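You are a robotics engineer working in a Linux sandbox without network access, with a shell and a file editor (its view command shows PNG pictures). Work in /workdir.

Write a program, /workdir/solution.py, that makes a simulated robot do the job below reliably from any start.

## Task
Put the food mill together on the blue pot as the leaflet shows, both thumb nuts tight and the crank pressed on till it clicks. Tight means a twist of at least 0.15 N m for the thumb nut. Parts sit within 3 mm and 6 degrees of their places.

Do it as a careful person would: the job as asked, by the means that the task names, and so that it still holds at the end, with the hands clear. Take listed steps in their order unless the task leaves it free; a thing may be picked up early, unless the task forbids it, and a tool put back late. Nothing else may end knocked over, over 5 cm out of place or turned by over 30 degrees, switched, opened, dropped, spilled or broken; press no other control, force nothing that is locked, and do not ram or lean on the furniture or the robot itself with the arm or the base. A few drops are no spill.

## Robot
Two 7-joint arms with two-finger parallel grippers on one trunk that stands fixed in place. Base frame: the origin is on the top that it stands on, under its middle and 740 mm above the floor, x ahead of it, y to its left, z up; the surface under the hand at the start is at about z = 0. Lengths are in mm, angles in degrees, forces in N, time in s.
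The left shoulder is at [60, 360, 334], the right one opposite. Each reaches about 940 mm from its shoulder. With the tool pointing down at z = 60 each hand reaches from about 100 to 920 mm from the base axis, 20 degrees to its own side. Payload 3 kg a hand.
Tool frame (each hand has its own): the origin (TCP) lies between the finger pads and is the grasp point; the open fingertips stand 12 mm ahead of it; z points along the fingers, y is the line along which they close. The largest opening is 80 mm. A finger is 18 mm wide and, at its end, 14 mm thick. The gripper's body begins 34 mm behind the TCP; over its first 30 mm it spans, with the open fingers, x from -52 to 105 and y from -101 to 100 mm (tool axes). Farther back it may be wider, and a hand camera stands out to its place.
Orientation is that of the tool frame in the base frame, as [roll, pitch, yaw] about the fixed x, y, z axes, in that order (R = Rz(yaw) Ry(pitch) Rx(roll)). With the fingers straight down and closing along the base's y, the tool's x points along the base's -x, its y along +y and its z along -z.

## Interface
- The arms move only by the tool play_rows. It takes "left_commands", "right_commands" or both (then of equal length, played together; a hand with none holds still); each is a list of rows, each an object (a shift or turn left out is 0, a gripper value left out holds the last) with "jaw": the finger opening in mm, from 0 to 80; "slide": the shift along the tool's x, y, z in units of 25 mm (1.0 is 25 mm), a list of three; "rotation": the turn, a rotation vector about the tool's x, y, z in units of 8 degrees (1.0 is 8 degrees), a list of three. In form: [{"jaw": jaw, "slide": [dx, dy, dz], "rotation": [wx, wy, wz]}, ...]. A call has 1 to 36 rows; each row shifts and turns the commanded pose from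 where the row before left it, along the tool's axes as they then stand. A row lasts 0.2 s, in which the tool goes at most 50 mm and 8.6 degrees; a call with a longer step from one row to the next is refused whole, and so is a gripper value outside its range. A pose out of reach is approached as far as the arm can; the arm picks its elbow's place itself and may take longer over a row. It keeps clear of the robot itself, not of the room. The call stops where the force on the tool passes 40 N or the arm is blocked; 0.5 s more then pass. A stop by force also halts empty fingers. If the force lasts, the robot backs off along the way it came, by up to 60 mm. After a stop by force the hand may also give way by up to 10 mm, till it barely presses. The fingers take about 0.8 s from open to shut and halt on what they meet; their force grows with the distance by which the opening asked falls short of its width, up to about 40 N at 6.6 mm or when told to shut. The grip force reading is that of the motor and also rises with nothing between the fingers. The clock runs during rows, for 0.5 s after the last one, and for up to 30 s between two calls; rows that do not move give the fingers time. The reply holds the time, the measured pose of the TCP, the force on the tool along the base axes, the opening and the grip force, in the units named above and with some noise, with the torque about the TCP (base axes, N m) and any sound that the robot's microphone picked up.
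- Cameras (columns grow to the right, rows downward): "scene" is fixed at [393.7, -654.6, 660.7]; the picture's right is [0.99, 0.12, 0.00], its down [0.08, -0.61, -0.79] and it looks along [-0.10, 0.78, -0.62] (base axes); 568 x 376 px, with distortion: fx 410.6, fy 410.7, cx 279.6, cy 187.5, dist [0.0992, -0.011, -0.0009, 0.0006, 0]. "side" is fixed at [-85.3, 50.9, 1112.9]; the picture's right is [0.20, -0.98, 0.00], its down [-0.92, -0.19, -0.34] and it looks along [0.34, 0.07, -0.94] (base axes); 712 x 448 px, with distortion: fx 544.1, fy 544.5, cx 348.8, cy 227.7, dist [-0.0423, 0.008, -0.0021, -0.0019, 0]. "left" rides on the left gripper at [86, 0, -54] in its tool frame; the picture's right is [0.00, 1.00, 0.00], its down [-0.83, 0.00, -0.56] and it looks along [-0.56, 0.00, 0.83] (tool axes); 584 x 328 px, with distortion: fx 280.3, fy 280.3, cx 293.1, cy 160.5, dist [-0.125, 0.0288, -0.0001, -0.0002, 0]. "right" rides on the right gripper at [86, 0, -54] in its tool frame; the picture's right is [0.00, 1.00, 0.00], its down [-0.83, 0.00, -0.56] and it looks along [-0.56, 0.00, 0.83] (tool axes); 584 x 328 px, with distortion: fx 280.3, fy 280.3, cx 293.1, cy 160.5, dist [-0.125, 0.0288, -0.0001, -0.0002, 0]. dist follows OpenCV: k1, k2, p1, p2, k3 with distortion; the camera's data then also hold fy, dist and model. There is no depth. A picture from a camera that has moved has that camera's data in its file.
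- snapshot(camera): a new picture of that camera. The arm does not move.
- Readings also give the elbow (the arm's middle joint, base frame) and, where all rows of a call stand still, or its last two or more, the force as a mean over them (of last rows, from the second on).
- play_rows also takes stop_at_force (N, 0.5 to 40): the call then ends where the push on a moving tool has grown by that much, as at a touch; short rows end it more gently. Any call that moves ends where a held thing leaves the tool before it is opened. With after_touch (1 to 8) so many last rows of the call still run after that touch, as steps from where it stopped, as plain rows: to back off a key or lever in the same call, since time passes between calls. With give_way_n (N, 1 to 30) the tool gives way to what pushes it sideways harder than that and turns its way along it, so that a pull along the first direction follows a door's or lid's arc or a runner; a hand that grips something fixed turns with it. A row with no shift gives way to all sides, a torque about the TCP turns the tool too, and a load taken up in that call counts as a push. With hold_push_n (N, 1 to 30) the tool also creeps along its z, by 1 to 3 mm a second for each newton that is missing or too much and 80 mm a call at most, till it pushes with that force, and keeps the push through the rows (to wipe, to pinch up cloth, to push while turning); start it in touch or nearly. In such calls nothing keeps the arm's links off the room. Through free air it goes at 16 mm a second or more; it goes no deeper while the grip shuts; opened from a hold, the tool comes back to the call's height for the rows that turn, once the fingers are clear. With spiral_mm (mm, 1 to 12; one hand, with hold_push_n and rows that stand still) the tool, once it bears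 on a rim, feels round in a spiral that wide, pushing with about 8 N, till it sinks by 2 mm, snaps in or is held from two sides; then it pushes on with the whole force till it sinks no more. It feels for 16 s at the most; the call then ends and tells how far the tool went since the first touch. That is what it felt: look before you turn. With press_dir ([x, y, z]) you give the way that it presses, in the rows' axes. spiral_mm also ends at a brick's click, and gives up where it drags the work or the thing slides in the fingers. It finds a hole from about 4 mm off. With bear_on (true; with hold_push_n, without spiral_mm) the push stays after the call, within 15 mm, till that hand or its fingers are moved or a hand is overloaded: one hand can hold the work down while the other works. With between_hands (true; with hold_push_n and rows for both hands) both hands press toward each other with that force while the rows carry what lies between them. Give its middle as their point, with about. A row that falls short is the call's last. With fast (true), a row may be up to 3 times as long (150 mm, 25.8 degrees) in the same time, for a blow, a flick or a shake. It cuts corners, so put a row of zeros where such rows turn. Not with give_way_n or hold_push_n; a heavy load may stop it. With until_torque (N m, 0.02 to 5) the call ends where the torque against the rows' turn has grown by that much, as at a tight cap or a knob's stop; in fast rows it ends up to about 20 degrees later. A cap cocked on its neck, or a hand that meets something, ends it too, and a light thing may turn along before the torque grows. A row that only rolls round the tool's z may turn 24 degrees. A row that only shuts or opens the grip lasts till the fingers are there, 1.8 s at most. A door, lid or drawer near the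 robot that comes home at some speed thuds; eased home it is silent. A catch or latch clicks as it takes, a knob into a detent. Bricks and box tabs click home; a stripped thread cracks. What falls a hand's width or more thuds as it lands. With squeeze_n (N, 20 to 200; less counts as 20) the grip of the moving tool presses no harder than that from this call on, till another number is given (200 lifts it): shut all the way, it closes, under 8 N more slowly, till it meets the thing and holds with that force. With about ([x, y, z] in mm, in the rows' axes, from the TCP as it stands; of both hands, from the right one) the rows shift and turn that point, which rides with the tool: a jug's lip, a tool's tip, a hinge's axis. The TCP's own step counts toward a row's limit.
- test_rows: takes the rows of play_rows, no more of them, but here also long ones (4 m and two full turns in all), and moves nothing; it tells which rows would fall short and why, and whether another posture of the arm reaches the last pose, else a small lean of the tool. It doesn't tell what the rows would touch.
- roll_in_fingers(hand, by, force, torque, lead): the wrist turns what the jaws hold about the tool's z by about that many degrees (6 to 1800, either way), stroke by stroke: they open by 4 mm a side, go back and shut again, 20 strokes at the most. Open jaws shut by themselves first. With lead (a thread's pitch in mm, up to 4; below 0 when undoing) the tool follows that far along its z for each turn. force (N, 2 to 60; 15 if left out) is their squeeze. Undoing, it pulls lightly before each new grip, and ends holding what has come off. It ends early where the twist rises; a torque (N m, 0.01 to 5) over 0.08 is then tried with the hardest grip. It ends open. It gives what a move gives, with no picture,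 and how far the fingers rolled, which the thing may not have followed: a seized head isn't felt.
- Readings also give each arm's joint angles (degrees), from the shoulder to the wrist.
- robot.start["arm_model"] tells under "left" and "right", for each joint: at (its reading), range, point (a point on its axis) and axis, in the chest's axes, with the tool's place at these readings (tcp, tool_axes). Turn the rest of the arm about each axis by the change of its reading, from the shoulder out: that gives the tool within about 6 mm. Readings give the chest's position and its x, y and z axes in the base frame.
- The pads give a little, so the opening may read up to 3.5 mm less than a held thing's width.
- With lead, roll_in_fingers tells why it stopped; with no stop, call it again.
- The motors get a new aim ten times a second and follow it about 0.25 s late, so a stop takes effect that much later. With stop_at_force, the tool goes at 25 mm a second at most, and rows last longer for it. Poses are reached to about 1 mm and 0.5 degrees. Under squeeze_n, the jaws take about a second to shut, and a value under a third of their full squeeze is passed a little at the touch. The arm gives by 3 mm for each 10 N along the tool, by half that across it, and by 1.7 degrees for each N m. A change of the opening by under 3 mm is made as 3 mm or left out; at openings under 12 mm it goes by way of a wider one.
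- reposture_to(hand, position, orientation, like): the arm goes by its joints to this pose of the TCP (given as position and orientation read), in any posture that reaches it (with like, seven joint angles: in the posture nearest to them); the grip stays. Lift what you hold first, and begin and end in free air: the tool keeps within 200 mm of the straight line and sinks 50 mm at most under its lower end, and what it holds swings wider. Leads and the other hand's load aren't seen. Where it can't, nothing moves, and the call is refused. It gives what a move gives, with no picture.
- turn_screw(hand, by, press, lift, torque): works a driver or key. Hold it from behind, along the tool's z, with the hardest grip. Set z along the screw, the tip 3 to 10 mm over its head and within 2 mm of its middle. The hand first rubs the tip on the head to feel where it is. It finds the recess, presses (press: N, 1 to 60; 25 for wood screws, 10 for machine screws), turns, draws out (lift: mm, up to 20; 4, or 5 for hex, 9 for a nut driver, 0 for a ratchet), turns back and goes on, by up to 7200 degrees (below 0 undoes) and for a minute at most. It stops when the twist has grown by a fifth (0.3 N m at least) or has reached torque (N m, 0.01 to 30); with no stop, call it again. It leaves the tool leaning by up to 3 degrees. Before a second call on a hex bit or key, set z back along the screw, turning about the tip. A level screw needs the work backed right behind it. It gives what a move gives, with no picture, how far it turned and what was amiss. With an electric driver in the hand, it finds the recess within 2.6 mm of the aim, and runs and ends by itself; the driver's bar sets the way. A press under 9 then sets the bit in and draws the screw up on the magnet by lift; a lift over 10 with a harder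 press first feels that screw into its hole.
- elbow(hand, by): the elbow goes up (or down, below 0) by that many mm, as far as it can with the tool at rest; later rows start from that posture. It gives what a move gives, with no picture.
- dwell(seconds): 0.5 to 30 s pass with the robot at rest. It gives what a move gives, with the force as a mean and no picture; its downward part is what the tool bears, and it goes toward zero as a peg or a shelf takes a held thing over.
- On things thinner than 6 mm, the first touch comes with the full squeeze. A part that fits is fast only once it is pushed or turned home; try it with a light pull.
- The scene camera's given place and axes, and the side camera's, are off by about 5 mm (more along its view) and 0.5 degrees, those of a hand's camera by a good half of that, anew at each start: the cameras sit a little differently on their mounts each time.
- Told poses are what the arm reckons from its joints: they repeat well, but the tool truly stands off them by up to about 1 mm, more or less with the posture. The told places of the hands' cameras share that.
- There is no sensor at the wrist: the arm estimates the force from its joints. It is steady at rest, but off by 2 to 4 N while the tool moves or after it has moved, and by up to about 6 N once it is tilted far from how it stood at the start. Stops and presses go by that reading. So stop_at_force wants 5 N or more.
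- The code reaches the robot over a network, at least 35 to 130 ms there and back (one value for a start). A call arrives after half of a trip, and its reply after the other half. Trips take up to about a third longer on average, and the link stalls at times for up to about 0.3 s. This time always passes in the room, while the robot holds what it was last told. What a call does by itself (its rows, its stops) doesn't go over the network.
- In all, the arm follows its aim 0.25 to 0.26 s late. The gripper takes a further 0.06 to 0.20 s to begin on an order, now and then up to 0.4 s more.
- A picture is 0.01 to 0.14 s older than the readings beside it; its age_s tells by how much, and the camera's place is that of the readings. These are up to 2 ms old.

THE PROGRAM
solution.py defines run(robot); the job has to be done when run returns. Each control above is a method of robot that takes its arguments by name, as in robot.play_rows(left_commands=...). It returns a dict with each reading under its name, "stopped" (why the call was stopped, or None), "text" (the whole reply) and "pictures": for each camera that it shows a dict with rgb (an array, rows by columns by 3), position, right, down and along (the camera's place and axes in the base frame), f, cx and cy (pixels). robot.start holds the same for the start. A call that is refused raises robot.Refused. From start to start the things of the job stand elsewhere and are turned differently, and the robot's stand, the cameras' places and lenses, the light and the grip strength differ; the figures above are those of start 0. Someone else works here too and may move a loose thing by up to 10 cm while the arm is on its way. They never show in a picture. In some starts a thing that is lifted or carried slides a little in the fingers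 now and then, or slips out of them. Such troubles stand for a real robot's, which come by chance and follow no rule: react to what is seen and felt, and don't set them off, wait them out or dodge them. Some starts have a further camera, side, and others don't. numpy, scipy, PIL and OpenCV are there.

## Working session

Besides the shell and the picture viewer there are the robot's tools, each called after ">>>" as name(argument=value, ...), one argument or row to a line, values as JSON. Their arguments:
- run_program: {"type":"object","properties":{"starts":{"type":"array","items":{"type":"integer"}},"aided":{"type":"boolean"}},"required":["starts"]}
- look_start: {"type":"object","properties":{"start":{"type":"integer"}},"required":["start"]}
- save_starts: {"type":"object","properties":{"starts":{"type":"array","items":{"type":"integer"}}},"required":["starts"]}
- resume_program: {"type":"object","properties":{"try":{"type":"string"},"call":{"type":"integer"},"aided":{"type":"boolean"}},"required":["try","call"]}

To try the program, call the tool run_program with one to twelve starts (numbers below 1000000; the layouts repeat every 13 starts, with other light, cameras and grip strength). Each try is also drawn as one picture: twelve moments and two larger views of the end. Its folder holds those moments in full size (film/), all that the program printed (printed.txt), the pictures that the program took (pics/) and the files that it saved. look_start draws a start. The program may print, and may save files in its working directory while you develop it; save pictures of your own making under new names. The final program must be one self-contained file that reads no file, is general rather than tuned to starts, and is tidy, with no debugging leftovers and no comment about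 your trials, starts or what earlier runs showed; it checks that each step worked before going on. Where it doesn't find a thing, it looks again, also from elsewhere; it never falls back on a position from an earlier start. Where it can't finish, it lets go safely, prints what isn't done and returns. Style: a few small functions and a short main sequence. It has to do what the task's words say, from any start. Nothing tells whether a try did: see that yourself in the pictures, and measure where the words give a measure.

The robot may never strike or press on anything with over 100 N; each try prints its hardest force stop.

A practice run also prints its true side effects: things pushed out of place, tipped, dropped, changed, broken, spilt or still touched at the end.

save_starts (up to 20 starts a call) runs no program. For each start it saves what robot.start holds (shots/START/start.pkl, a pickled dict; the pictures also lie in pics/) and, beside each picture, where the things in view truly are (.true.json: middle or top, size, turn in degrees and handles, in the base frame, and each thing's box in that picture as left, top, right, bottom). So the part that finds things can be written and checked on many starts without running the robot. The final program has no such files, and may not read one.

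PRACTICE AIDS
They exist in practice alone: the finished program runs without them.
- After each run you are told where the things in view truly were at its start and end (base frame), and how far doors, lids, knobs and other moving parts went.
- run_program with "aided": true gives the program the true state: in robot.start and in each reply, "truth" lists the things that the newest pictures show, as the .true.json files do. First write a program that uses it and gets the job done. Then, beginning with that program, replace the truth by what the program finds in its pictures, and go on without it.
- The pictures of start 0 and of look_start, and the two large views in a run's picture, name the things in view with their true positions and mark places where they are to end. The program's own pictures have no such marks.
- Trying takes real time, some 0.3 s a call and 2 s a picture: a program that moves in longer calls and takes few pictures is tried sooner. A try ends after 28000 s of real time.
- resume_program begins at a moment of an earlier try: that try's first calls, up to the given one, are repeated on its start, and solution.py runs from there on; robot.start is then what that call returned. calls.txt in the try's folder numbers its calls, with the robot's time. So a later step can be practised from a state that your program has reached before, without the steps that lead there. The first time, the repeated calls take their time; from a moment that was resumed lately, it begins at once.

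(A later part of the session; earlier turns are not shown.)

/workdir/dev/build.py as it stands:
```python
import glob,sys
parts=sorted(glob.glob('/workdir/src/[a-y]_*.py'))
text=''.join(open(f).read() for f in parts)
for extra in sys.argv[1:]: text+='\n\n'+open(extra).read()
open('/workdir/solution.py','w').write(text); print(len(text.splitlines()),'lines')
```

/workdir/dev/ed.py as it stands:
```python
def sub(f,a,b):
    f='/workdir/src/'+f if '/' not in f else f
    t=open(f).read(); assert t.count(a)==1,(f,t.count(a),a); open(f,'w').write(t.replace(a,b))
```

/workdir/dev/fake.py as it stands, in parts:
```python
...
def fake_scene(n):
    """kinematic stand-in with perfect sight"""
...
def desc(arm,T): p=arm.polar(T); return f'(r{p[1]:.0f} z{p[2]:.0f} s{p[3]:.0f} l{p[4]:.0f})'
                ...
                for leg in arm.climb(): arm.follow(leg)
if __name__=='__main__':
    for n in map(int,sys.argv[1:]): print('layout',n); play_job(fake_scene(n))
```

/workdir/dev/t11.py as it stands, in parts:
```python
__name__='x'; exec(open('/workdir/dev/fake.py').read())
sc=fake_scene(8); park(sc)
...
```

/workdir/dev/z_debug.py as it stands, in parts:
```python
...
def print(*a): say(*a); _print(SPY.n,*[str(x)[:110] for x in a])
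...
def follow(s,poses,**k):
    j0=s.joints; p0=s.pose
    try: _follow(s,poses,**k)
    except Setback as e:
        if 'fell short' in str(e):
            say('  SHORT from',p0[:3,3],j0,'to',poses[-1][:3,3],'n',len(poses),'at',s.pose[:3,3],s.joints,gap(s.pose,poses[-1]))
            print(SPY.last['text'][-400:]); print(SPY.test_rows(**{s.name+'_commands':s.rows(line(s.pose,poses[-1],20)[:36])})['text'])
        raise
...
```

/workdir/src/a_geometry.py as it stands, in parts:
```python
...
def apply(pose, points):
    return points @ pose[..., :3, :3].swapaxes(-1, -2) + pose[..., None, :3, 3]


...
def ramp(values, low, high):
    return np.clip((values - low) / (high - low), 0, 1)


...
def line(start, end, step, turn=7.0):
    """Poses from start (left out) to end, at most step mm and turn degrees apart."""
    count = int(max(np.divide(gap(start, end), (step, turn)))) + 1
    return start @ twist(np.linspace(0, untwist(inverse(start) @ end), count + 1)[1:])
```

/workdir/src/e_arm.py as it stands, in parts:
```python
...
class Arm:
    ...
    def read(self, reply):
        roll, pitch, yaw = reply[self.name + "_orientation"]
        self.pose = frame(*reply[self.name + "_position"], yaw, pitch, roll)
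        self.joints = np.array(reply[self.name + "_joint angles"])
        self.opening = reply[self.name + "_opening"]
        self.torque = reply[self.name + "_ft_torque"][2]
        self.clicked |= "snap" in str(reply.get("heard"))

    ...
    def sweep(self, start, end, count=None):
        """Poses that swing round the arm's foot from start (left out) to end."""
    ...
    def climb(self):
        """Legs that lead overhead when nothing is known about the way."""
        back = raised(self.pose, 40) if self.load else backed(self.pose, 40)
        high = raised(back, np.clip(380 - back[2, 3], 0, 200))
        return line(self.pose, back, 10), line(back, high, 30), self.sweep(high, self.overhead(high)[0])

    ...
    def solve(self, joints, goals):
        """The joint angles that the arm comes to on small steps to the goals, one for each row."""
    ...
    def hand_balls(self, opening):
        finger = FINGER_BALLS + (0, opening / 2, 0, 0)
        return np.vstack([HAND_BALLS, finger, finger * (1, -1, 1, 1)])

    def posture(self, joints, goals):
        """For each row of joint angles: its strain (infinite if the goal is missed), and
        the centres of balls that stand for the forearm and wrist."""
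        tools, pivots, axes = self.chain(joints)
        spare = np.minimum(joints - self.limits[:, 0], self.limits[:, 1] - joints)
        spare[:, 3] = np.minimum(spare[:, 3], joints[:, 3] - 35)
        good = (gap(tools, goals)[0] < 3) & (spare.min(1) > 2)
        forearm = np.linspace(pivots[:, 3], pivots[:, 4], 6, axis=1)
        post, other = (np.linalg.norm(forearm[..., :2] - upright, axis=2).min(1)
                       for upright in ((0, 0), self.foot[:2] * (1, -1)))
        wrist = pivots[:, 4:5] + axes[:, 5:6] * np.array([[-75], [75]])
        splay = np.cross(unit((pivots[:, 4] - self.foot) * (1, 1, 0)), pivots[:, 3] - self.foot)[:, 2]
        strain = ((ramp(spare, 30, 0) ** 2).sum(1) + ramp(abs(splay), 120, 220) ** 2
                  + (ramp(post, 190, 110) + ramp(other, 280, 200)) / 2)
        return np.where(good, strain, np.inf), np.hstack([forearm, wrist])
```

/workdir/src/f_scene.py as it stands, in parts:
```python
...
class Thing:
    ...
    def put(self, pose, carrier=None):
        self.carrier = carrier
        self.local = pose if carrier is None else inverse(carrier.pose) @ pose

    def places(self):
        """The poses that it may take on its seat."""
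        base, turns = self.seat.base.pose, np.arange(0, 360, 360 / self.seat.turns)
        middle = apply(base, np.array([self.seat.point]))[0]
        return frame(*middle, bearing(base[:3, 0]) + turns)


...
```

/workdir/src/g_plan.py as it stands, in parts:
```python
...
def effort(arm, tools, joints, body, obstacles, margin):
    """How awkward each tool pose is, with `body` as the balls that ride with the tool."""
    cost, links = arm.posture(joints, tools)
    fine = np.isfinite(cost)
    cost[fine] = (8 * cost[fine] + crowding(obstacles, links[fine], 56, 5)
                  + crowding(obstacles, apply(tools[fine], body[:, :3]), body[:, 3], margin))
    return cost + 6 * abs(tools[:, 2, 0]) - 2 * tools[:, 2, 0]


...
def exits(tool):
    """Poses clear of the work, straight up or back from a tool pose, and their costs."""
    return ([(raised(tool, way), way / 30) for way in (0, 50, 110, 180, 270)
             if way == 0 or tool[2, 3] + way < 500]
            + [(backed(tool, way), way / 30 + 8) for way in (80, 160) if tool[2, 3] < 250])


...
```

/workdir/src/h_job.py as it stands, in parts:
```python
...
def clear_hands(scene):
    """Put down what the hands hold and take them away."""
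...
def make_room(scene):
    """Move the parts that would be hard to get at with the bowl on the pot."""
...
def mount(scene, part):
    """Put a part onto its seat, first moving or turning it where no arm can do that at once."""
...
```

```bash
cd /workdir && export OMP_NUM_THREADS=1 OPENBLAS_NUM_THREADS=1 && cat > dev/t23.py <<'E'
exec(open('/workdir/dev/fake.py').read().split("if __name__")[0])
_route=route
def route(arm,end,obs,most=10):
    r=_route(arm,end,obs,most)
    print('  route',arm.name,desc(arm,arm.pose),'->',desc(arm,end),most,None if r is None else [desc(arm,l[-1]) for l in r],arm.joints.round())
    if r is None and most==10:
        body=arm.hand_balls(arm.opening)
        for (a,up),(b,down) in itertools.product(exits(arm.pose)[:3:2],exits(end)):
            legs=[line(arm.pose,a,30)]*(up>0)+[arm.sweep(a,b)]+[line(b,end,30)]*(down>0); tools=np.concatenate(legs); J=[arm.joints[None]]
            for t in tools: J.append(arm.solve(J[-1],t[None]))
            J=np.vstack(J[1:]); c,links=arm.posture(J,tools); C=apply(tools,body[:,:3])
            print('     ',round(up),round(down),'strain',c.max().round(1),'links',(obs.query(links)[0]-56).min().round(),'hand',(obs.query(C)[0]-body[:,3]).min().round(),'table',(C[...,2]-body[:,3]).min().round(),J[c.argmax()].round())
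    return r
n=int(sys.argv[1]); sc=fake_scene(n)
for arm in sc.arms:
    for leg in arm.climb(): arm.follow(leg)
clear_hands(sc)
if n==2: make_room(sc)
else:
    for p in (sc.bowl,sc.disc,sc.paddle,sc.spacer,sc.bar,*sc.nuts): p.put(p.places()[0],p.seat.base)
    mount(sc,sc.crank)
E
python dev/t23.py 2 & python dev/t23.py 1 > v/f2.txt 2>&1; wait; cat v/f2.txt
```

```text
    thumb nut shift 8.6s 12.8 right (r493 z19 s150 l15) -> (r368 z19 s158 l15)
  route right (r450 z380 s149 l0) -> (r473 z106 s149 l15) 10 ['(r473 z106 s149 l15)'] [  57.  -19.   -0.  132.   -0.   67. -149.]
  route right (r483 z62 s149 l15) -> (r368 z69 s158 l15) 0.3 ['(r483 z172 s149 l15)', '(r368 z69 s158 l15)'] [  60.   21.   -9.  143.  -49.    5. -105.]
  route right (r368 z63 s158 l15) -> (r450 z380 s158 l0) 10 None [  43.   16.  -31.  149. -112.   -5.  -53.]
      0 0 strain inf links 122.0 hand 64.0 table 82.0 [  61.   16.  -52.  147. -113.  -10.  -52.]
      0 2 strain inf links 112.0 hand 66.0 table 84.0 [  61.   15.  -51.  147. -113.   -9.  -53.]
      0 4 strain inf links 123.0 hand 66.0 table 83.0 [  65.   16.  -55.  148. -114.  -11.  -51.]
      4 0 strain inf links 106.0 hand 63.0 table 78.0 [ 78.  17. -67. 155. -94. -12. -70.]
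      4 2 strain inf links 103.0 hand 63.0 table 78.0 [ 78.  17. -67. 155. -94. -12. -70.]
      4 4 strain inf links 101.0 hand 63.0 table 78.0 [ 78.  17. -67. 155. -94. -12. -70.]
    !! short right [ 389.65 -220.    301.64] [ 116.9    43.72 -116.59  137.65 -132.15  -57.38  -26.6 ]
    !! short right [ 474.07 -184.13  380.  ] [  82.48   42.25  -91.08   99.57 -137.43  -83.66  -14.77]
    crank seat 0.3s None
    crank shift 0.8s 24.4 right (r318 z19 s60 l-31) -> (r311 z32 s-57 l60)
  route right (r450 z380 s67 l0) -> (r294 z96 s67 l-31) 10 None [ 24. -19.   0. 132.  -0.  67. -67.]
      0 0 strain inf links 32.0 hand 78.0 table 82.0 [  44.  -20.  -26.  172.   42.   22. -111.]
      0 2 strain inf links 15.0 hand 78.0 table 82.0 [ 34. -29. -18. 172.  28.  30. -97.]
      0 4 strain inf links 2.0 hand 78.0 table 82.0 [ 30. -39. -18. 173.  24.  38. -94.]
      0 6 strain inf links 2.0 hand 78.0 table 82.0 [ 25. -52. -18. 174.  21.  49. -91.]
      0 9 strain inf links 2.0 hand 78.0 table 82.0 [ 25. -52. -18. 174.  21.  49. -90.]
      0 11 strain inf links 2.0 hand 78.0 table 82.0 [ 27. -35. -21. 173.  20.  37. -97.]
      0 13 strain inf links -1.0 hand 78.0 table 82.0 [ 18. -46. -25. 172.  12.  50. -99.]
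      4 0 strain inf links 29.0 hand 78.0 table 82.0 [ 36. -27. -20. 172.  30.  28. -99.]
      4 2 strain inf links 14.0 hand 78.0 table 82.0 [ 33. -33. -19. 173.  26.  33. -96.]
      4 4 strain inf links 2.0 hand 78.0 table 82.0 [ 29. -41. -18. 175.  23.  39. -94.]
      4 6 strain inf links 2.0 hand 78.0 table 82.0 [ 25. -52. -18. 174.  21.  49. -91.]
      4 9 strain inf links 2.0 hand 78.0 table 82.0 [ 25. -52. -18. 174.  21.  49. -91.]
      4 11 strain inf links 1.0 hand 78.0 table 82.0 [ 26. -39. -21. 173.  19.  40. -97.]
      4 13 strain inf links -1.0 hand 78.0 table 82.0 [ 17. -49. -26. 172.  11.  53. -98.]
Traceback (most recent call last):
  File "/workdir/dev/t23.py", line 21, in <module>
    mount(sc,sc.crank)
    ~~~~~^^^^^^^^^^^^^
  File "/workdir/src/h_job.py", line 195, in mount
    shift(scene, part)
    ~~~~~^^^^^^^^^^^^^
  File "/workdir/src/h_job.py", line 85, in shift
    take(scene, arm, part, grip)
    ~~~~^^^^^^^^^^^^^^^^^^^^^^^^
  File "/workdir/src/h_job.py", line 66, in take
    approach(scene, arm, part, grip)
    ~~~~~~~~^^^^^^^^^^^^^^^^^^^^^^^^
  File "/workdir/src/h_job.py", line 42, in approach
    travel(scene, arm, backed(part.pose @ grip, 90))
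    ~~~~~~^^^^^^^^^^^^^^^^^^^^^^^^^^^^^^^^^^^^^^^^^^
  File "/workdir/src/h_job.py", line 34, in travel
    raise Setback(f"there is no free way for the {arm.name} hand")
Setback: there is no free way for the right hand
```

```bash
cd /workdir && export OMP_NUM_THREADS=1 OPENBLAS_NUM_THREADS=1 && python - <<'E'
exec(open('dev/ed.py').read())
sub('e_arm.py','def posture(self, joints, goals):','def posture(self, joints, goals, margin=1):')
sub('e_arm.py','(spare.min(1) > 2)','(spare.min(1) > 3 * margin - 1)')
sub('e_arm.py','''                  + (ramp(post, 190, 110) + ramp(other, 280, 200)) / 2)
''','''                  + (ramp(post, 190, 110) + ramp(other, 280, 200)) / 2
                  + ramp(abs(joints[:, 4]), 50, 100) * ramp(joints[:, 5], 30, 10))
''')
sub('g_plan.py','cost, links = arm.posture(joints, tools)','cost, links = arm.posture(joints, tools, margin)')
E
python dev/t23.py 2 & python dev/t23.py 1 > v/f2.txt 2>&1; wait; cat v/f2.txt; python dev/build.py dev/z_debug.py
```

```text
    thumb nut shift 8.6s 13.5 left (r417 z19 s-106 l15) -> (r672 z19 s-120 l15)
  route left (r450 z380 s-102 l0) -> (r412 z106 s-102 l15) 10 ['(r412 z106 s-102 l15)'] [  52.  -19.    0.  132.    0.   67. -102.]
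  route left (r414 z62 s-104 l15) -> (r672 z69 s-120 l15) 0.3 ['(r414 z172 s-104 l15)', '(r672 z69 s-120 l15)'] [ 46.  14.   2. 150. -52.  19. -56.]
  route left (r672 z63 s-120 l15) -> (r450 z380 s-120 l0) 10 ['(r450 z380 s-120 l0)'] [ 50.  42.  12. 101. -38.  35. -91.]
    crank seat 0.3s None
    crank shift 0.6s 24.7 left (r618 z19 s-205 l-31) -> (r464 z32 s29 l60)
  route left (r450 z380 s-195 l0) -> (r659 z96 s-203 l-31) 10 ['(r659 z96 s-203 l-31)'] [  65.  -19.   -0.  132.    0.   67. -195.]
  route left (r638 z57 s-204 l-31) -> (r464 z82 s29 l60) 0.3 None [  69.   54.   -0.   74.  -13.   81. -196.]
  route left (r638 z57 s-204 l-31) -> (r450 z380 s-195 l0) 10 ['(r450 z380 s-195 l0)'] [  69.   54.   -0.   74.  -13.   81. -196.]
    (overhead carry) crank
  route left (r450 z380 s29 l0) -> (r464 z82 s29 l60) 10 ['(r464 z82 s29 l60)'] [ 65. -19.  -0. 132.   0.  67.  29.]
  route left (r464 z76 s29 l60) -> (r450 z380 s29 l0) 10 ['(r450 z380 s29 l0)'] [65. 44.  1. 98. 18. 96. 13.]
  route left (r450 z380 s-97 l0) -> (r431 z108 s-97 l0) 10 ['(r431 z108 s-97 l0)'] [ 65. -19.  -0. 132.   0.  67. -97.]
  route left (r431 z63 s-97 l0) -> (r395 z213 s-78 l0) 0.3 ['(r395 z263 s-78 l0)', '(r395 z213 s-78 l0)'] [ 67.  15.   1. 150.  -1.  15. -96.]
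1460 lines
```

>>> run_program(
  starts=[13,14,15,16,17,18,19,20,21,22,23,24],
  aided=true,
)

```text
start 13: the program crashed; ended at 457 s after 208 calls; force stops 0; side effects: none; picture: runs/039_start13/film.png
truly, at the start (base frame, mm): enamel pot middle [183.0, 148.0, 45.0], turned -98.0 degrees; mill bowl middle [364.0, 452.0, 48.0], turned 78.0 degrees; sieve disc middle [72.0, -135.0, 10.0], turned 88.0 degrees; mill paddle middle [326.0, -172.0, 52.0], turned -10.0 degrees; spacer sleeve middle [350.0, 93.0, 8.0], turned -25.0 degrees; cross bar middle [507.0, 53.0, 18.0], turned -80.0 degrees; thumb nut middle [356.0, 22.0, 8.0], turned 136.0 degrees; thumb nut middle [432.0, -220.0, 8.0], turned -8.0 degrees; mill crank middle [165.0, -17.0, 10.0], turned 36.0 degrees; leaflet middle [671.0, 127.0, 133.0], turned -89.0 degrees; bar rest middle [507.0, 53.0, 7.0], turned -80.0 degrees
truly, at the end (base frame, mm): enamel pot middle [183.0, 148.0, 45.0], turned -98.0 degrees; mill bowl middle [184.0, 148.0, 108.0], turned 81.0 degrees; sieve disc middle [184.0, 149.0, 73.0], turned -163.0 degrees; mill paddle middle [258.0, -169.0, 52.0], turned -14.0 degrees; spacer sleeve middle [350.0, 93.0, 8.0], turned -25.0 degrees; cross bar middle [507.0, 53.0, 18.0], turned -80.0 degrees; thumb nut middle [356.0, 22.0, 8.0], turned 136.0 degrees; thumb nut middle [432.0, -220.0, 8.0], turned -8.0 degrees; mill crank middle [240.0, -61.0, 20.0], turned -46.0 degrees
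161 Setback: the paddle isn't where it was
208 END real 744 cpu 121
Traceback (most recent call last):
  File "solution.py", line 1459, in run
    try: _run2(robot)
         ~~~~~^^^^^^^
  File "solution.py", line 1436, in run
    try: _run(SPY)
         ~~~~^^^^^
  File "solution.py", line 1349, in run
    while steps and attempt(scene, *steps[0][1:]):
                    ~~~~~~~^^^^^^^^^^^^^^^^^^^^^^
  File "solution.py", line 1421, in attempt
    return _attempt(scene,step,*a)
  File "solution.py", line 1332, in attempt
    scene.survey()
    ~~~~~~~~~~~~^^
  File "solution.py", line 1455, in survey
    _survey(scene)
    ~~~~~~~^^^^^^^
  File "solution.py", line 847, in survey
    thing.put(search(self.look_of(thing), views, self.bodies(), self.table, last))
              ~~~~~~^^^^^^^^^^^^^^^^^^^^^^^^^^^^^^^^^^^^^^^^^^^^^^^^^^^^^^^^^^^^^
  File "solution.py", line 1394, in search
    say('  search',SHAPES[id(shape)],None if p is None else f'{p[:3,3]} yaw {bearing(p[:3,0]):.0f} tilt {tilt(p):.0f}'); return p
                   ~~~~~~^^^^^^^^^^^
KeyError: 140063830919664

start 14: the program crashed; ended at 391 s after 200 calls; force stops 0; side effects: none; picture: runs/039_start14/film.png
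truly, at the start (base frame, mm): enamel pot middle [405.0, 168.0, 45.0], turned -77.0 degrees; mill bowl middle [306.0, 512.0, 48.0], turned 21.0 degrees; sieve disc middle [158.0, -7.0, 10.0], turned -74.0 degrees; mill paddle middle [244.0, -284.0, 52.0], turned 62.0 degrees; spacer sleeve middle [299.0, -47.0, 8.0], turned -23.0 degrees; cross bar middle [416.0, -89.0, 18.0], turned -79.0 degrees; thumb nut middle [202.0, 157.0, 8.0], turned -1.0 degrees; thumb nut middle [494.0, -5.0, 8.0], turned 20.0 degrees; mill crank middle [304.0, -183.0, 10.0], turned 0.0 degrees; leaflet middle [689.0, 238.0, 133.0], turned -83.0 degrees; bar rest middle [416.0, -89.0, 7.0], turned -79.0 degrees
truly, at the end (base frame, mm): enamel pot middle [405.0, 168.0, 45.0], turned -77.0 degrees; mill bowl middle [407.0, 169.0, 108.0], turned -77.0 degrees; sieve disc middle [188.0, -71.0, 10.0], turned -74.0 degrees; mill paddle middle [244.0, -284.0, 52.0], turned 62.0 degrees; spacer sleeve middle [299.0, -47.0, 8.0], turned -23.0 degrees; cross bar middle [416.0, -89.0, 18.0], turned -79.0 degrees; thumb nut middle [202.0, 157.0, 8.0], turned -1.0 degrees; thumb nut middle [494.0, -5.0, 8.0], turned 20.0 degrees; mill crank middle [304.0, -183.0, 10.0], turned 0.0 degrees
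68 Setback: the bowl has shifted in the fingers
69 19.9]
right_contact_force: [-0.1, 1.9, -0.3]
right_ft_torque: [0.02, -0.16, 0.17]
right_opening: 80.0
right_gr
70 every row is in reach
70 Setback: the left arm fell short
71 Setback: the bowl slipped out of the fingers
153 Setback: the sieve disc isn't where it was
200 END real 745 cpu 144
Traceback (most recent call last):
  File "solution.py", line 1459, in run
    try: _run2(robot)
         ~~~~~^^^^^^^
  File "solution.py", line 1436, in run
    try: _run(SPY)
         ~~~~^^^^^
  File "solution.py", line 1349, in run
    while steps and attempt(scene, *steps[0][1:]):
                    ~~~~~~~^^^^^^^^^^^^^^^^^^^^^^
  File "solution.py", line 1421, in attempt
    return _attempt(scene,step,*a)
  File "solution.py", line 1332, in attempt
    scene.survey()
    ~~~~~~~~~~~~^^
  File "solution.py", line 1455, in survey
    _survey(scene)
    ~~~~~~~^^^^^^^
  File "solution.py", line 847, in survey
    thing.put(search(self.look_of(thing), views, self.bodies(), self.table, last))
              ~~~~~~^^^^^^^^^^^^^^^^^^^^^^^^^^^^^^^^^^^^^^^^^^^^^^^^^^^^^^^^^^^^^
  File "solution.py", line 1394, in search
    say('  search',SHAPES[id(shape)],None if p is None else f'{p[:3,3]} yaw {bearing(p[:3,0]):.0f} tilt {tilt(p):.0f}'); return p
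                   ~~~~~~^^^^^^^^^^^
KeyError: 140674215366224

start 15: the program ran to its end; ended at 1570 s after 803 calls; force stops 0; side effects: none; picture: runs/039_start15/film.png
truly, at the start (base frame, mm): enamel pot middle [468.0, 1.0, 45.0], turned 175.0 degrees; mill bowl middle [576.0, -336.0, 48.0], turned -65.0 degrees; sieve disc middle [625.0, 223.0, 10.0], turned -5.0 degrees; mill paddle middle [398.0, 463.0, 52.0], turned -5.0 degrees; spacer sleeve middle [691.0, 326.0, 8.0], turned -99.0 degrees; cross bar middle [340.0, 283.0, 18.0], turned 97.0 degrees; thumb nut middle [337.0, 48.0, 8.0], turned 116.0 degrees; thumb nut middle [518.0, 210.0, 8.0], turned -62.0 degrees; mill crank middle [609.0, 41.0, 10.0], turned -101.0 degrees; bar rest middle [340.0, 283.0, 7.0], turned 97.0 degrees
truly, at the end (base frame, mm): enamel pot middle [468.0, 1.0, 45.0], turned 175.0 degrees; mill bowl middle [468.0, 2.0, 108.0], turned -5.0 degrees; sieve disc middle [467.0, 2.0, 73.0], turned -40.0 degrees; mill paddle middle [465.0, -1.0, 120.0], turned -64.0 degrees; spacer sleeve middle [466.0, 2.0, 126.0], turned -135.0 degrees; cross bar middle [467.0, 2.0, 139.0], turned -5.0 degrees; thumb nut middle [565.0, -6.0, 151.0], turned 94.0 degrees; thumb nut middle [370.0, 11.0, 151.0], turned -120.0 degrees; mill crank middle [436.0, 5.0, 179.0], turned 175.0 degrees
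803 The mill is together.
803 END real 2195 cpu 160

start 16: the program crashed; ended at 380 s after 213 calls; force stops 0; side effects: none; picture: runs/039_start16/film.png
truly, at the start (base frame, mm): enamel pot middle [622.0, 82.0, 45.0], turned 172.0 degrees; mill bowl middle [925.0, 89.0, 48.0], turned -67.0 degrees; sieve disc middle [433.0, 236.0, 10.0], turned -97.0 degrees; mill paddle middle [84.0, 168.0, 52.0], turned -9.0 degrees; spacer sleeve middle [357.0, -109.0, 8.0], turned 20.0 degrees; cross bar middle [328.0, 29.0, 18.0], turned 179.0 degrees; thumb nut middle [224.0, 243.0, 8.0], turned 128.0 degrees; thumb nut middle [348.0, 124.0, 8.0], turned -102.0 degrees; mill crank middle [325.0, 349.0, 10.0], turned -72.0 degrees; leaflet middle [674.0, -263.0, 133.0], turned 176.0 degrees; bar rest middle [328.0, 29.0, 7.0], turned 179.0 degrees
truly, at the end (base frame, mm): enamel pot middle [622.0, 82.0, 45.0], turned 172.0 degrees; mill bowl middle [623.0, 81.0, 108.0], turned -8.0 degrees; sieve disc middle [623.0, 82.0, 73.0], turned -104.0 degrees; mill paddle middle [84.0, 168.0, 52.0], turned -9.0 degrees; spacer sleeve middle [357.0, -109.0, 8.0], turned 20.0 degrees; cross bar middle [328.0, 29.0, 18.0], turned 179.0 degrees; thumb nut middle [224.0, 243.0, 8.0], turned 128.0 degrees; thumb nut middle [348.0, 124.0, 8.0], turned -102.0 degrees; mill crank middle [325.0, 349.0, 10.0], turned -72.0 degrees
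125 Setback: the right arm fell short
166 9.5, -4.2, 160.0]
right_contact_force: [-1.7, -0.3, -0.1]
right_ft_torque: [-0.02, -0.08, -0.07]
right_opening
167 every row is in reach
167 Setback: the right arm fell short
213 END real 592 cpu 87
Traceback (most recent call last):
  File "solution.py", line 1459, in run
    try: _run2(robot)
         ~~~~~^^^^^^^
  File "solution.py", line 1436, in run
    try: _run(SPY)
         ~~~~^^^^^
  File "solution.py", line 1349, in run
    while steps and attempt(scene, *steps[0][1:]):
                    ~~~~~~~^^^^^^^^^^^^^^^^^^^^^^
  File "solution.py", line 1421, in attempt
    return _attempt(scene,step,*a)
  File "solution.py", line 1332, in attempt
    scene.survey()
    ~~~~~~~~~~~~^^
  File "solution.py", line 1455, in survey
    _survey(scene)
    ~~~~~~~^^^^^^^
  File "solution.py", line 847, in survey
    thing.put(search(self.look_of(thing), views, self.bodies(), self.table, last))
              ~~~~~~^^^^^^^^^^^^^^^^^^^^^^^^^^^^^^^^^^^^^^^^^^^^^^^^^^^^^^^^^^^^^
  File "solution.py", line 1394, in search
    say('  search',SHAPES[id(shape)],None if p is None else f'{p[:3,3]} yaw {bearing(p[:3,0]):.0f} tilt {tilt(p):.0f}'); return p
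                   ~~~~~~^^^^^^^^^^^
KeyError: 140178277698032

start 17: the program crashed; ended at 378 s after 199 calls; force stops 0; side effects: none; picture: runs/039_start17/film.png
truly, at the start (base frame, mm): enamel pot middle [543.0, 151.0, 45.0], turned 105.0 degrees; mill bowl middle [871.0, 103.0, 48.0], turned -164.0 degrees; sieve disc middle [283.0, 296.0, 10.0], turned 154.0 degrees; mill paddle middle [133.0, -82.0, 52.0], turned -157.0 degrees; spacer sleeve middle [631.0, -85.0, 8.0], turned -19.0 degrees; cross bar middle [333.0, -45.0, 18.0], turned -176.0 degrees; thumb nut middle [101.0, 80.0, 8.0], turned 54.0 degrees; thumb nut middle [305.0, 127.0, 8.0], turned 76.0 degrees; mill crank middle [525.0, -41.0, 10.0], turned 113.0 degrees; leaflet middle [665.0, -269.0, 133.0], turned -169.0 degrees; bar rest middle [333.0, -45.0, 7.0], turned -176.0 degrees
truly, at the end (base frame, mm): enamel pot middle [543.0, 151.0, 45.0], turned 105.0 degrees; mill bowl middle [543.0, 150.0, 108.0], turned 106.0 degrees; sieve disc middle [543.0, 149.0, 73.0], turned 140.0 degrees; mill paddle middle [542.0, 146.0, 120.0], turned -72.0 degrees; spacer sleeve middle [556.0, -140.0, 8.0], turned -18.0 degrees; cross bar middle [333.0, -45.0, 18.0], turned -176.0 degrees; thumb nut middle [101.0, 80.0, 8.0], turned 54.0 degrees; thumb nut middle [305.0, 127.0, 8.0], turned 76.0 degrees; mill crank middle [525.0, -41.0, 10.0], turned 113.0 degrees
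152 Setback: the spacer isn't where it was
199 END real 659 cpu 101
Traceback (most recent call last):
  File "solution.py", line 1459, in run
    try: _run2(robot)
         ~~~~~^^^^^^^
  File "solution.py", line 1436, in run
    try: _run(SPY)
         ~~~~^^^^^
  File "solution.py", line 1349, in run
    while steps and attempt(scene, *steps[0][1:]):
                    ~~~~~~~^^^^^^^^^^^^^^^^^^^^^^
  File "solution.py", line 1421, in attempt
    return _attempt(scene,step,*a)
  File "solution.py", line 1332, in attempt
    scene.survey()
    ~~~~~~~~~~~~^^
  File "solution.py", line 1455, in survey
    _survey(scene)
    ~~~~~~~^^^^^^^
  File "solution.py", line 847, in survey
    thing.put(search(self.look_of(thing), views, self.bodies(), self.table, last))
              ~~~~~~^^^^^^^^^^^^^^^^^^^^^^^^^^^^^^^^^^^^^^^^^^^^^^^^^^^^^^^^^^^^^
  File "solution.py", line 1394, in search
    say('  search',SHAPES[id(shape)],None if p is None else f'{p[:3,3]} yaw {bearing(p[:3,0]):.0f} tilt {tilt(p):.0f}'); return p
                   ~~~~~~^^^^^^^^^^^
KeyError: 140318676813872

start 18: the program crashed; ended at 257 s after 139 calls; force stops 0; side effects: none; picture: runs/039_start18/film.png
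truly, at the start (base frame, mm): enamel pot middle [473.0, -48.0, 45.0], turned -92.0 degrees; mill bowl middle [470.0, -321.0, 48.0], turned -107.0 degrees; sieve disc middle [654.0, 218.0, 10.0], turned 18.0 degrees; mill paddle middle [342.0, 388.0, 52.0], turned 149.0 degrees; spacer sleeve middle [444.0, 208.0, 8.0], turned -23.0 degrees; cross bar middle [350.0, 200.0, 18.0], turned 88.0 degrees; thumb nut middle [544.0, 224.0, 8.0], turned 57.0 degrees; thumb nut middle [610.0, 115.0, 8.0], turned 164.0 degrees; mill crank middle [601.0, 348.0, 10.0], turned -30.0 degrees; bar rest middle [350.0, 200.0, 7.0], turned 88.0 degrees
truly, at the end (base frame, mm): enamel pot middle [473.0, -48.0, 45.0], turned -92.0 degrees; mill bowl middle [474.0, -47.0, 108.0], turned -97.0 degrees; sieve disc middle [654.0, 218.0, 10.0], turned 22.0 degrees; mill paddle middle [342.0, 388.0, 52.0], turned 149.0 degrees; spacer sleeve middle [444.0, 208.0, 8.0], turned -23.0 degrees; cross bar middle [350.0, 200.0, 18.0], turned 88.0 degrees; thumb nut middle [544.0, 224.0, 8.0], turned 57.0 degrees; thumb nut middle [610.0, 115.0, 8.0], turned 164.0 degrees; mill crank middle [601.0, 348.0, 10.0], turned -30.0 degrees
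92 Setback: the sieve disc slipped out of the fingers
139 END real 473 cpu 68
Traceback (most recent call last):
  File "solution.py", line 1459, in run
    try: _run2(robot)
         ~~~~~^^^^^^^
  File "solution.py", line 1436, in run
    try: _run(SPY)
         ~~~~^^^^^
  File "solution.py", line 1349, in run
    while steps and attempt(scene, *steps[0][1:]):
                    ~~~~~~~^^^^^^^^^^^^^^^^^^^^^^
  File "solution.py", line 1421, in attempt
    return _attempt(scene,step,*a)
  File "solution.py", line 1332, in attempt
    scene.survey()
    ~~~~~~~~~~~~^^
  File "solution.py", line 1455, in survey
    _survey(scene)
    ~~~~~~~^^^^^^^
  File "solution.py", line 847, in survey
    thing.put(search(self.look_of(thing), views, self.bodies(), self.table, last))
              ~~~~~~^^^^^^^^^^^^^^^^^^^^^^^^^^^^^^^^^^^^^^^^^^^^^^^^^^^^^^^^^^^^^
  File "solution.py", line 1394, in search
    say('  search',SHAPES[id(shape)],None if p is None else f'{p[:3,3]} yaw {bearing(p[:3,0]):.0f} tilt {tilt(p):.0f}'); return p
                   ~~~~~~^^^^^^^^^^^
KeyError: 140137844344880

start 19: the program ran to its end; ended at 1542 s after 744 calls; force stops 0; side effects: none; picture: runs/039_start19/film.png
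truly, at the start (base frame, mm): enamel pot middle [524.0, 20.0, 45.0], turned 20.0 degrees; mill bowl middle [572.0, -281.0, 48.0], turned -7.0 degrees; sieve disc middle [512.0, 228.0, 10.0], turned 85.0 degrees; mill paddle middle [356.0, 488.0, 52.0], turned -155.0 degrees; spacer sleeve middle [634.0, 248.0, 8.0], turned -121.0 degrees; cross bar middle [311.0, 284.0, 18.0], turned 80.0 degrees; thumb nut middle [348.0, 112.0, 8.0], turned 37.0 degrees; thumb nut middle [707.0, 308.0, 8.0], turned -177.0 degrees; mill crank middle [543.0, 414.0, 10.0], turned 90.0 degrees; bar rest middle [311.0, 284.0, 7.0], turned 80.0 degrees
truly, at the end (base frame, mm): enamel pot middle [524.0, 20.0, 45.0], turned 20.0 degrees; mill bowl middle [526.0, 19.0, 108.0], turned 19.0 degrees; sieve disc middle [526.0, 19.0, 73.0], turned 73.0 degrees; mill paddle middle [526.0, 22.0, 120.0], turned 140.0 degrees; spacer sleeve middle [526.0, 19.0, 126.0], turned -133.0 degrees; cross bar middle [525.0, 19.0, 139.0], turned 19.0 degrees; thumb nut middle [618.0, 51.0, 151.0], turned -1.0 degrees; thumb nut middle [433.0, -12.0, 151.0], turned 123.0 degrees; mill crank middle [555.0, 29.0, 179.0], turned 19.0 degrees
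solution.py:1397: UserWarning: Gimbal lock detected. Setting third angle to zero since it is not possible to uniquely determine all angles.
  p=_plan(scene,part,goals,*a)
solution.py:901: UserWarning: Gimbal lock detected. Setting third angle to zero since it is not possible to uniquely determine all angles.
  starts, joints = arm.overhead(stages[0])
solution.py:902: UserWarning: Gimbal lock detected. Setting third angle to zero since it is not possible to uniquely determine all angles.
  for tools in arm.sweep(starts, stages[0], 8):
744 The mill is together.
744 END real 2198 cpu 142

start 20: the program ran to its end; ended at 1759 s after 844 calls; force stops 0; side effects: none; picture: runs/039_start20/film.png
truly, at the start (base frame, mm): enamel pot middle [204.0, 196.0, 45.0], turned -83.0 degrees; mill bowl middle [290.0, 510.0, 48.0], turned -109.0 degrees; sieve disc middle [419.0, 220.0, 10.0], turned -162.0 degrees; mill paddle middle [293.0, -153.0, 52.0], turned -22.0 degrees; spacer sleeve middle [309.0, -312.0, 8.0], turned 102.0 degrees; cross bar middle [483.0, -76.0, 18.0], turned -89.0 degrees; thumb nut middle [396.0, -186.0, 8.0], turned 154.0 degrees; thumb nut middle [154.0, -173.0, 8.0], turned 94.0 degrees; mill crank middle [122.0, -19.0, 10.0], turned 135.0 degrees; leaflet middle [681.0, 139.0, 133.0], turned -100.0 degrees; bar rest middle [483.0, -76.0, 7.0], turned -89.0 degrees
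truly, at the end (base frame, mm): enamel pot middle [204.0, 196.0, 45.0], turned -82.0 degrees; mill bowl middle [204.0, 197.0, 108.0], turned -83.0 degrees; sieve disc middle [205.0, 196.0, 73.0], turned -152.0 degrees; mill paddle middle [206.0, 193.0, 120.0], turned -22.0 degrees; spacer sleeve middle [205.0, 196.0, 126.0], turned 112.0 degrees; cross bar middle [205.0, 197.0, 139.0], turned -83.0 degrees; thumb nut middle [215.0, 100.0, 151.0], turned 176.0 degrees; thumb nut middle [192.0, 294.0, 151.0], turned 117.0 degrees; mill crank middle [208.0, 165.0, 179.0], turned -84.0 degrees
844 The mill is together.
844 END real 2549 cpu 221

start 21: the program ran to its end; ended at 2138 s after 1144 calls; force stops 0; side effects: none; picture: runs/039_start21/film.png
truly, at the start (base frame, mm): enamel pot middle [357.0, -197.0, 45.0], turned -1.0 degrees; mill bowl middle [360.0, 116.0, 48.0], turned -8.0 degrees; sieve disc middle [195.0, -295.0, 10.0], turned -97.0 degrees; mill paddle middle [156.0, -654.0, 52.0], turned -57.0 degrees; spacer sleeve middle [242.0, -417.0, 8.0], turned -50.0 degrees; cross bar middle [409.0, -466.0, 18.0], turned -107.0 degrees; thumb nut middle [471.0, -191.0, 8.0], turned 91.0 degrees; thumb nut middle [526.0, -533.0, 8.0], turned 15.0 degrees; mill crank middle [307.0, -611.0, 10.0], turned 164.0 degrees; bar rest middle [409.0, -466.0, 7.0], turned -107.0 degrees; leaflet middle [671.0, -208.0, 133.0], turned -103.0 degrees
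truly, at the end (base frame, mm): enamel pot middle [357.0, -197.0, 45.0], turned -1.0 degrees; mill bowl middle [357.0, -197.0, 108.0], turned -2.0 degrees; sieve disc middle [356.0, -198.0, 73.0], turned 24.0 degrees; mill paddle middle [358.0, -196.0, 120.0], turned 61.0 degrees; spacer sleeve middle [355.0, -197.0, 126.0], turned 10.0 degrees; cross bar middle [356.0, -197.0, 139.0], turned -2.0 degrees; thumb nut middle [259.0, -193.0, 151.0], turned 71.0 degrees; thumb nut middle [455.0, -201.0, 151.0], turned 22.0 degrees; mill crank middle [325.0, -197.0, 179.0], turned 179.0 degrees
66 Setback: the fingers met something beside the sieve disc
122 Setback: the left arm fell short
179 Setback: the left arm fell short
1144 The mill is together.
1144 END real 2854 cpu 301

start 22: the program crashed; ended at 292 s after 157 calls; force stops 0; side effects: none; picture: runs/039_start22/film.png
truly, at the start (base frame, mm): enamel pot middle [505.0, -18.0, 45.0], turned 3.0 degrees; mill bowl middle [441.0, -409.0, 48.0], turned -144.0 degrees; sieve disc middle [717.0, 91.0, 10.0], turned -154.0 degrees; mill paddle middle [504.0, 375.0, 52.0], turned -88.0 degrees; spacer sleeve middle [391.0, 147.0, 8.0], turned 61.0 degrees; cross bar middle [321.0, 171.0, 18.0], turned 90.0 degrees; thumb nut middle [386.0, 26.0, 8.0], turned -9.0 degrees; thumb nut middle [646.0, 197.0, 8.0], turned 25.0 degrees; mill crank middle [394.0, 389.0, 10.0], turned -138.0 degrees; bar rest middle [321.0, 171.0, 7.0], turned 90.0 degrees
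truly, at the end (base frame, mm): enamel pot middle [505.0, -18.0, 45.0], turned 3.0 degrees; mill bowl middle [505.0, -18.0, 108.0], turned -177.0 degrees; sieve disc middle [505.0, -18.0, 73.0], turned 179.0 degrees; mill paddle middle [504.0, 375.0, 52.0], turned -88.0 degrees; spacer sleeve middle [391.0, 147.0, 8.0], turned 61.0 degrees; cross bar middle [321.0, 171.0, 18.0], turned 90.0 degrees; thumb nut middle [386.0, 26.0, 8.0], turned -9.0 degrees; thumb nut middle [646.0, 197.0, 8.0], turned 25.0 degrees; mill crank middle [394.0, 389.0, 10.0], turned -138.0 degrees
110 Setback: the sieve disc doesn't sit on its seat
157 END real 584 cpu 89
Traceback (most recent call last):
  File "solution.py", line 1459, in run
    try: _run2(robot)
         ~~~~~^^^^^^^
  File "solution.py", line 1436, in run
    try: _run(SPY)
         ~~~~^^^^^
  File "solution.py", line 1349, in run
    while steps and attempt(scene, *steps[0][1:]):
                    ~~~~~~~^^^^^^^^^^^^^^^^^^^^^^
  File "solution.py", line 1421, in attempt
    return _attempt(scene,step,*a)
  File "solution.py", line 1332, in attempt
    scene.survey()
    ~~~~~~~~~~~~^^
  File "solution.py", line 1455, in survey
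    _survey(scene)
    ~~~~~~~^^^^^^^
  File "solution.py", line 847, in survey
    thing.put(search(self.look_of(thing), views, self.bodies(), self.table, last))
              ~~~~~~^^^^^^^^^^^^^^^^^^^^^^^^^^^^^^^^^^^^^^^^^^^^^^^^^^^^^^^^^^^^^
  File "solution.py", line 1394, in search
    say('  search',SHAPES[id(shape)],None if p is None else f'{p[:3,3]} yaw {bearing(p[:3,0]):.0f} tilt {tilt(p):.0f}'); return p
                   ~~~~~~^^^^^^^^^^^
KeyError: 140021211237968

start 23: the program crashed; ended at 378 s after 202 calls; force stops 1, the hardest at 40 N; side effects: none; picture: runs/039_start23/film.png
truly, at the start (base frame, mm): enamel pot middle [318.0, -279.0, 45.0], turned 2.0 degrees; mill bowl middle [390.0, 38.0, 48.0], turned -167.0 degrees; sieve disc middle [200.0, -615.0, 10.0], turned 151.0 degrees; mill paddle middle [391.0, -683.0, 52.0], turned 165.0 degrees; spacer sleeve middle [521.0, -163.0, 8.0], turned -48.0 degrees; cross bar middle [472.0, -461.0, 18.0], turned -92.0 degrees; thumb nut middle [438.0, -213.0, 8.0], turned -123.0 degrees; thumb nut middle [551.0, -552.0, 8.0], turned 123.0 degrees; mill crank middle [290.0, -487.0, 10.0], turned 174.0 degrees; leaflet middle [686.0, -140.0, 133.0], turned -82.0 degrees; bar rest middle [472.0, -461.0, 7.0], turned -92.0 degrees
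truly, at the end (base frame, mm): enamel pot middle [318.0, -279.0, 45.0], turned 2.0 degrees; mill bowl middle [318.0, -281.0, 108.0], turned -178.0 degrees; sieve disc middle [319.0, -281.0, 73.0], turned -84.0 degrees; mill paddle middle [339.0, 77.0, 52.0], turned -60.0 degrees; spacer sleeve middle [521.0, -163.0, 8.0], turned -48.0 degrees; cross bar middle [472.0, -461.0, 18.0], turned -92.0 degrees; thumb nut middle [438.0, -213.0, 8.0], turned -123.0 degrees; thumb nut middle [551.0, -552.0, 8.0], turned 123.0 degrees; mill crank middle [290.0, -487.0, 10.0], turned 174.0 degrees; scrap tray middle [375.0, 930.0, 13.0], turned -90.0 degrees
149 Setback: the right arm was stopped: stopped in row 11 (right hand): the force on the tool passed its limit at 40 N (the
202 END real 625 cpu 99
Traceback (most recent call last):
  File "solution.py", line 1459, in run
    try: _run2(robot)
         ~~~~~^^^^^^^
  File "solution.py", line 1436, in run
    try: _run(SPY)
         ~~~~^^^^^
  File "solution.py", line 1349, in run
    while steps and attempt(scene, *steps[0][1:]):
                    ~~~~~~~^^^^^^^^^^^^^^^^^^^^^^
  File "solution.py", line 1421, in attempt
    return _attempt(scene,step,*a)
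  File "solution.py", line 1332, in attempt
    scene.survey()
    ~~~~~~~~~~~~^^
  File "solution.py", line 1455, in survey
    _survey(scene)
    ~~~~~~~^^^^^^^
  File "solution.py", line 847, in survey
    thing.put(search(self.look_of(thing), views, self.bodies(), self.table, last))
              ~~~~~~^^^^^^^^^^^^^^^^^^^^^^^^^^^^^^^^^^^^^^^^^^^^^^^^^^^^^^^^^^^^^
  File "solution.py", line 1394, in search
    say('  search',SHAPES[id(shape)],None if p is None else f'{p[:3,3]} yaw {bearing(p[:3,0]):.0f} tilt {tilt(p):.0f}'); return p
                   ~~~~~~^^^^^^^^^^^
KeyError: 140199658195440

start 24: the program crashed; ended at 1032 s after 522 calls; force stops 0; side effects: none; picture: runs/039_start24/film.png
truly, at the start (base frame, mm): enamel pot middle [281.0, 173.0, 45.0], turned -76.0 degrees; mill bowl middle [378.0, 428.0, 48.0], turned -88.0 degrees; sieve disc middle [209.0, -50.0, 10.0], turned -118.0 degrees; mill paddle middle [422.0, -262.0, 52.0], turned 38.0 degrees; spacer sleeve middle [474.0, 132.0, 8.0], turned 167.0 degrees; cross bar middle [425.0, -65.0, 18.0], turned -114.0 degrees; thumb nut middle [520.0, 270.0, 8.0], turned 142.0 degrees; thumb nut middle [117.0, -212.0, 8.0], turned 2.0 degrees; mill crank middle [253.0, -252.0, 10.0], turned 175.0 degrees; leaflet middle [692.0, 180.0, 133.0], turned -81.0 degrees; bar rest middle [425.0, -65.0, 7.0], turned -114.0 degrees
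truly, at the end (base frame, mm): enamel pot middle [281.0, 173.0, 45.0], turned -76.0 degrees; mill bowl middle [279.0, 172.0, 108.0], turned -78.0 degrees; sieve disc middle [279.0, 172.0, 73.0], turned -104.0 degrees; mill paddle middle [281.0, 175.0, 120.0], turned 103.0 degrees; spacer sleeve middle [279.0, 172.0, 126.0], turned -179.0 degrees; cross bar middle [279.0, 172.0, 139.0], turned -78.0 degrees; thumb nut middle [259.0, 268.0, 151.0], turned 139.0 degrees; thumb nut middle [220.0, -43.0, 8.0], turned 59.0 degrees; mill crank middle [253.0, -252.0, 10.0], turned 175.0 degrees
475 Setback: the thumb nut slipped out of the fingers
522 END real 1605 cpu 169
Traceback (most recent call last):
  File "solution.py", line 1459, in run
    try: _run2(robot)
         ~~~~~^^^^^^^
  File "solution.py", line 1436, in run
    try: _run(SPY)
         ~~~~^^^^^
  File "solution.py", line 1349, in run
    while steps and attempt(scene, *steps[0][1:]):
                    ~~~~~~~^^^^^^^^^^^^^^^^^^^^^^
  File "solution.py", line 1421, in attempt
    return _attempt(scene,step,*a)
  File "solution.py", line 1332, in attempt
    scene.survey()
    ~~~~~~~~~~~~^^
  File "solution.py", line 1455, in survey
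    _survey(scene)
    ~~~~~~~^^^^^^^
  File "solution.py", line 847, in survey
    thing.put(search(self.look_of(thing), views, self.bodies(), self.table, last))
              ~~~~~~^^^^^^^^^^^^^^^^^^^^^^^^^^^^^^^^^^^^^^^^^^^^^^^^^^^^^^^^^^^^^
  File "solution.py", line 1394, in search
    say('  search',SHAPES[id(shape)],None if p is None else f'{p[:3,3]} yaw {bearing(p[:3,0]):.0f} tilt {tilt(p):.0f}'); return p
                   ~~~~~~^^^^^^^^^^^
KeyError: 140193106642768
```

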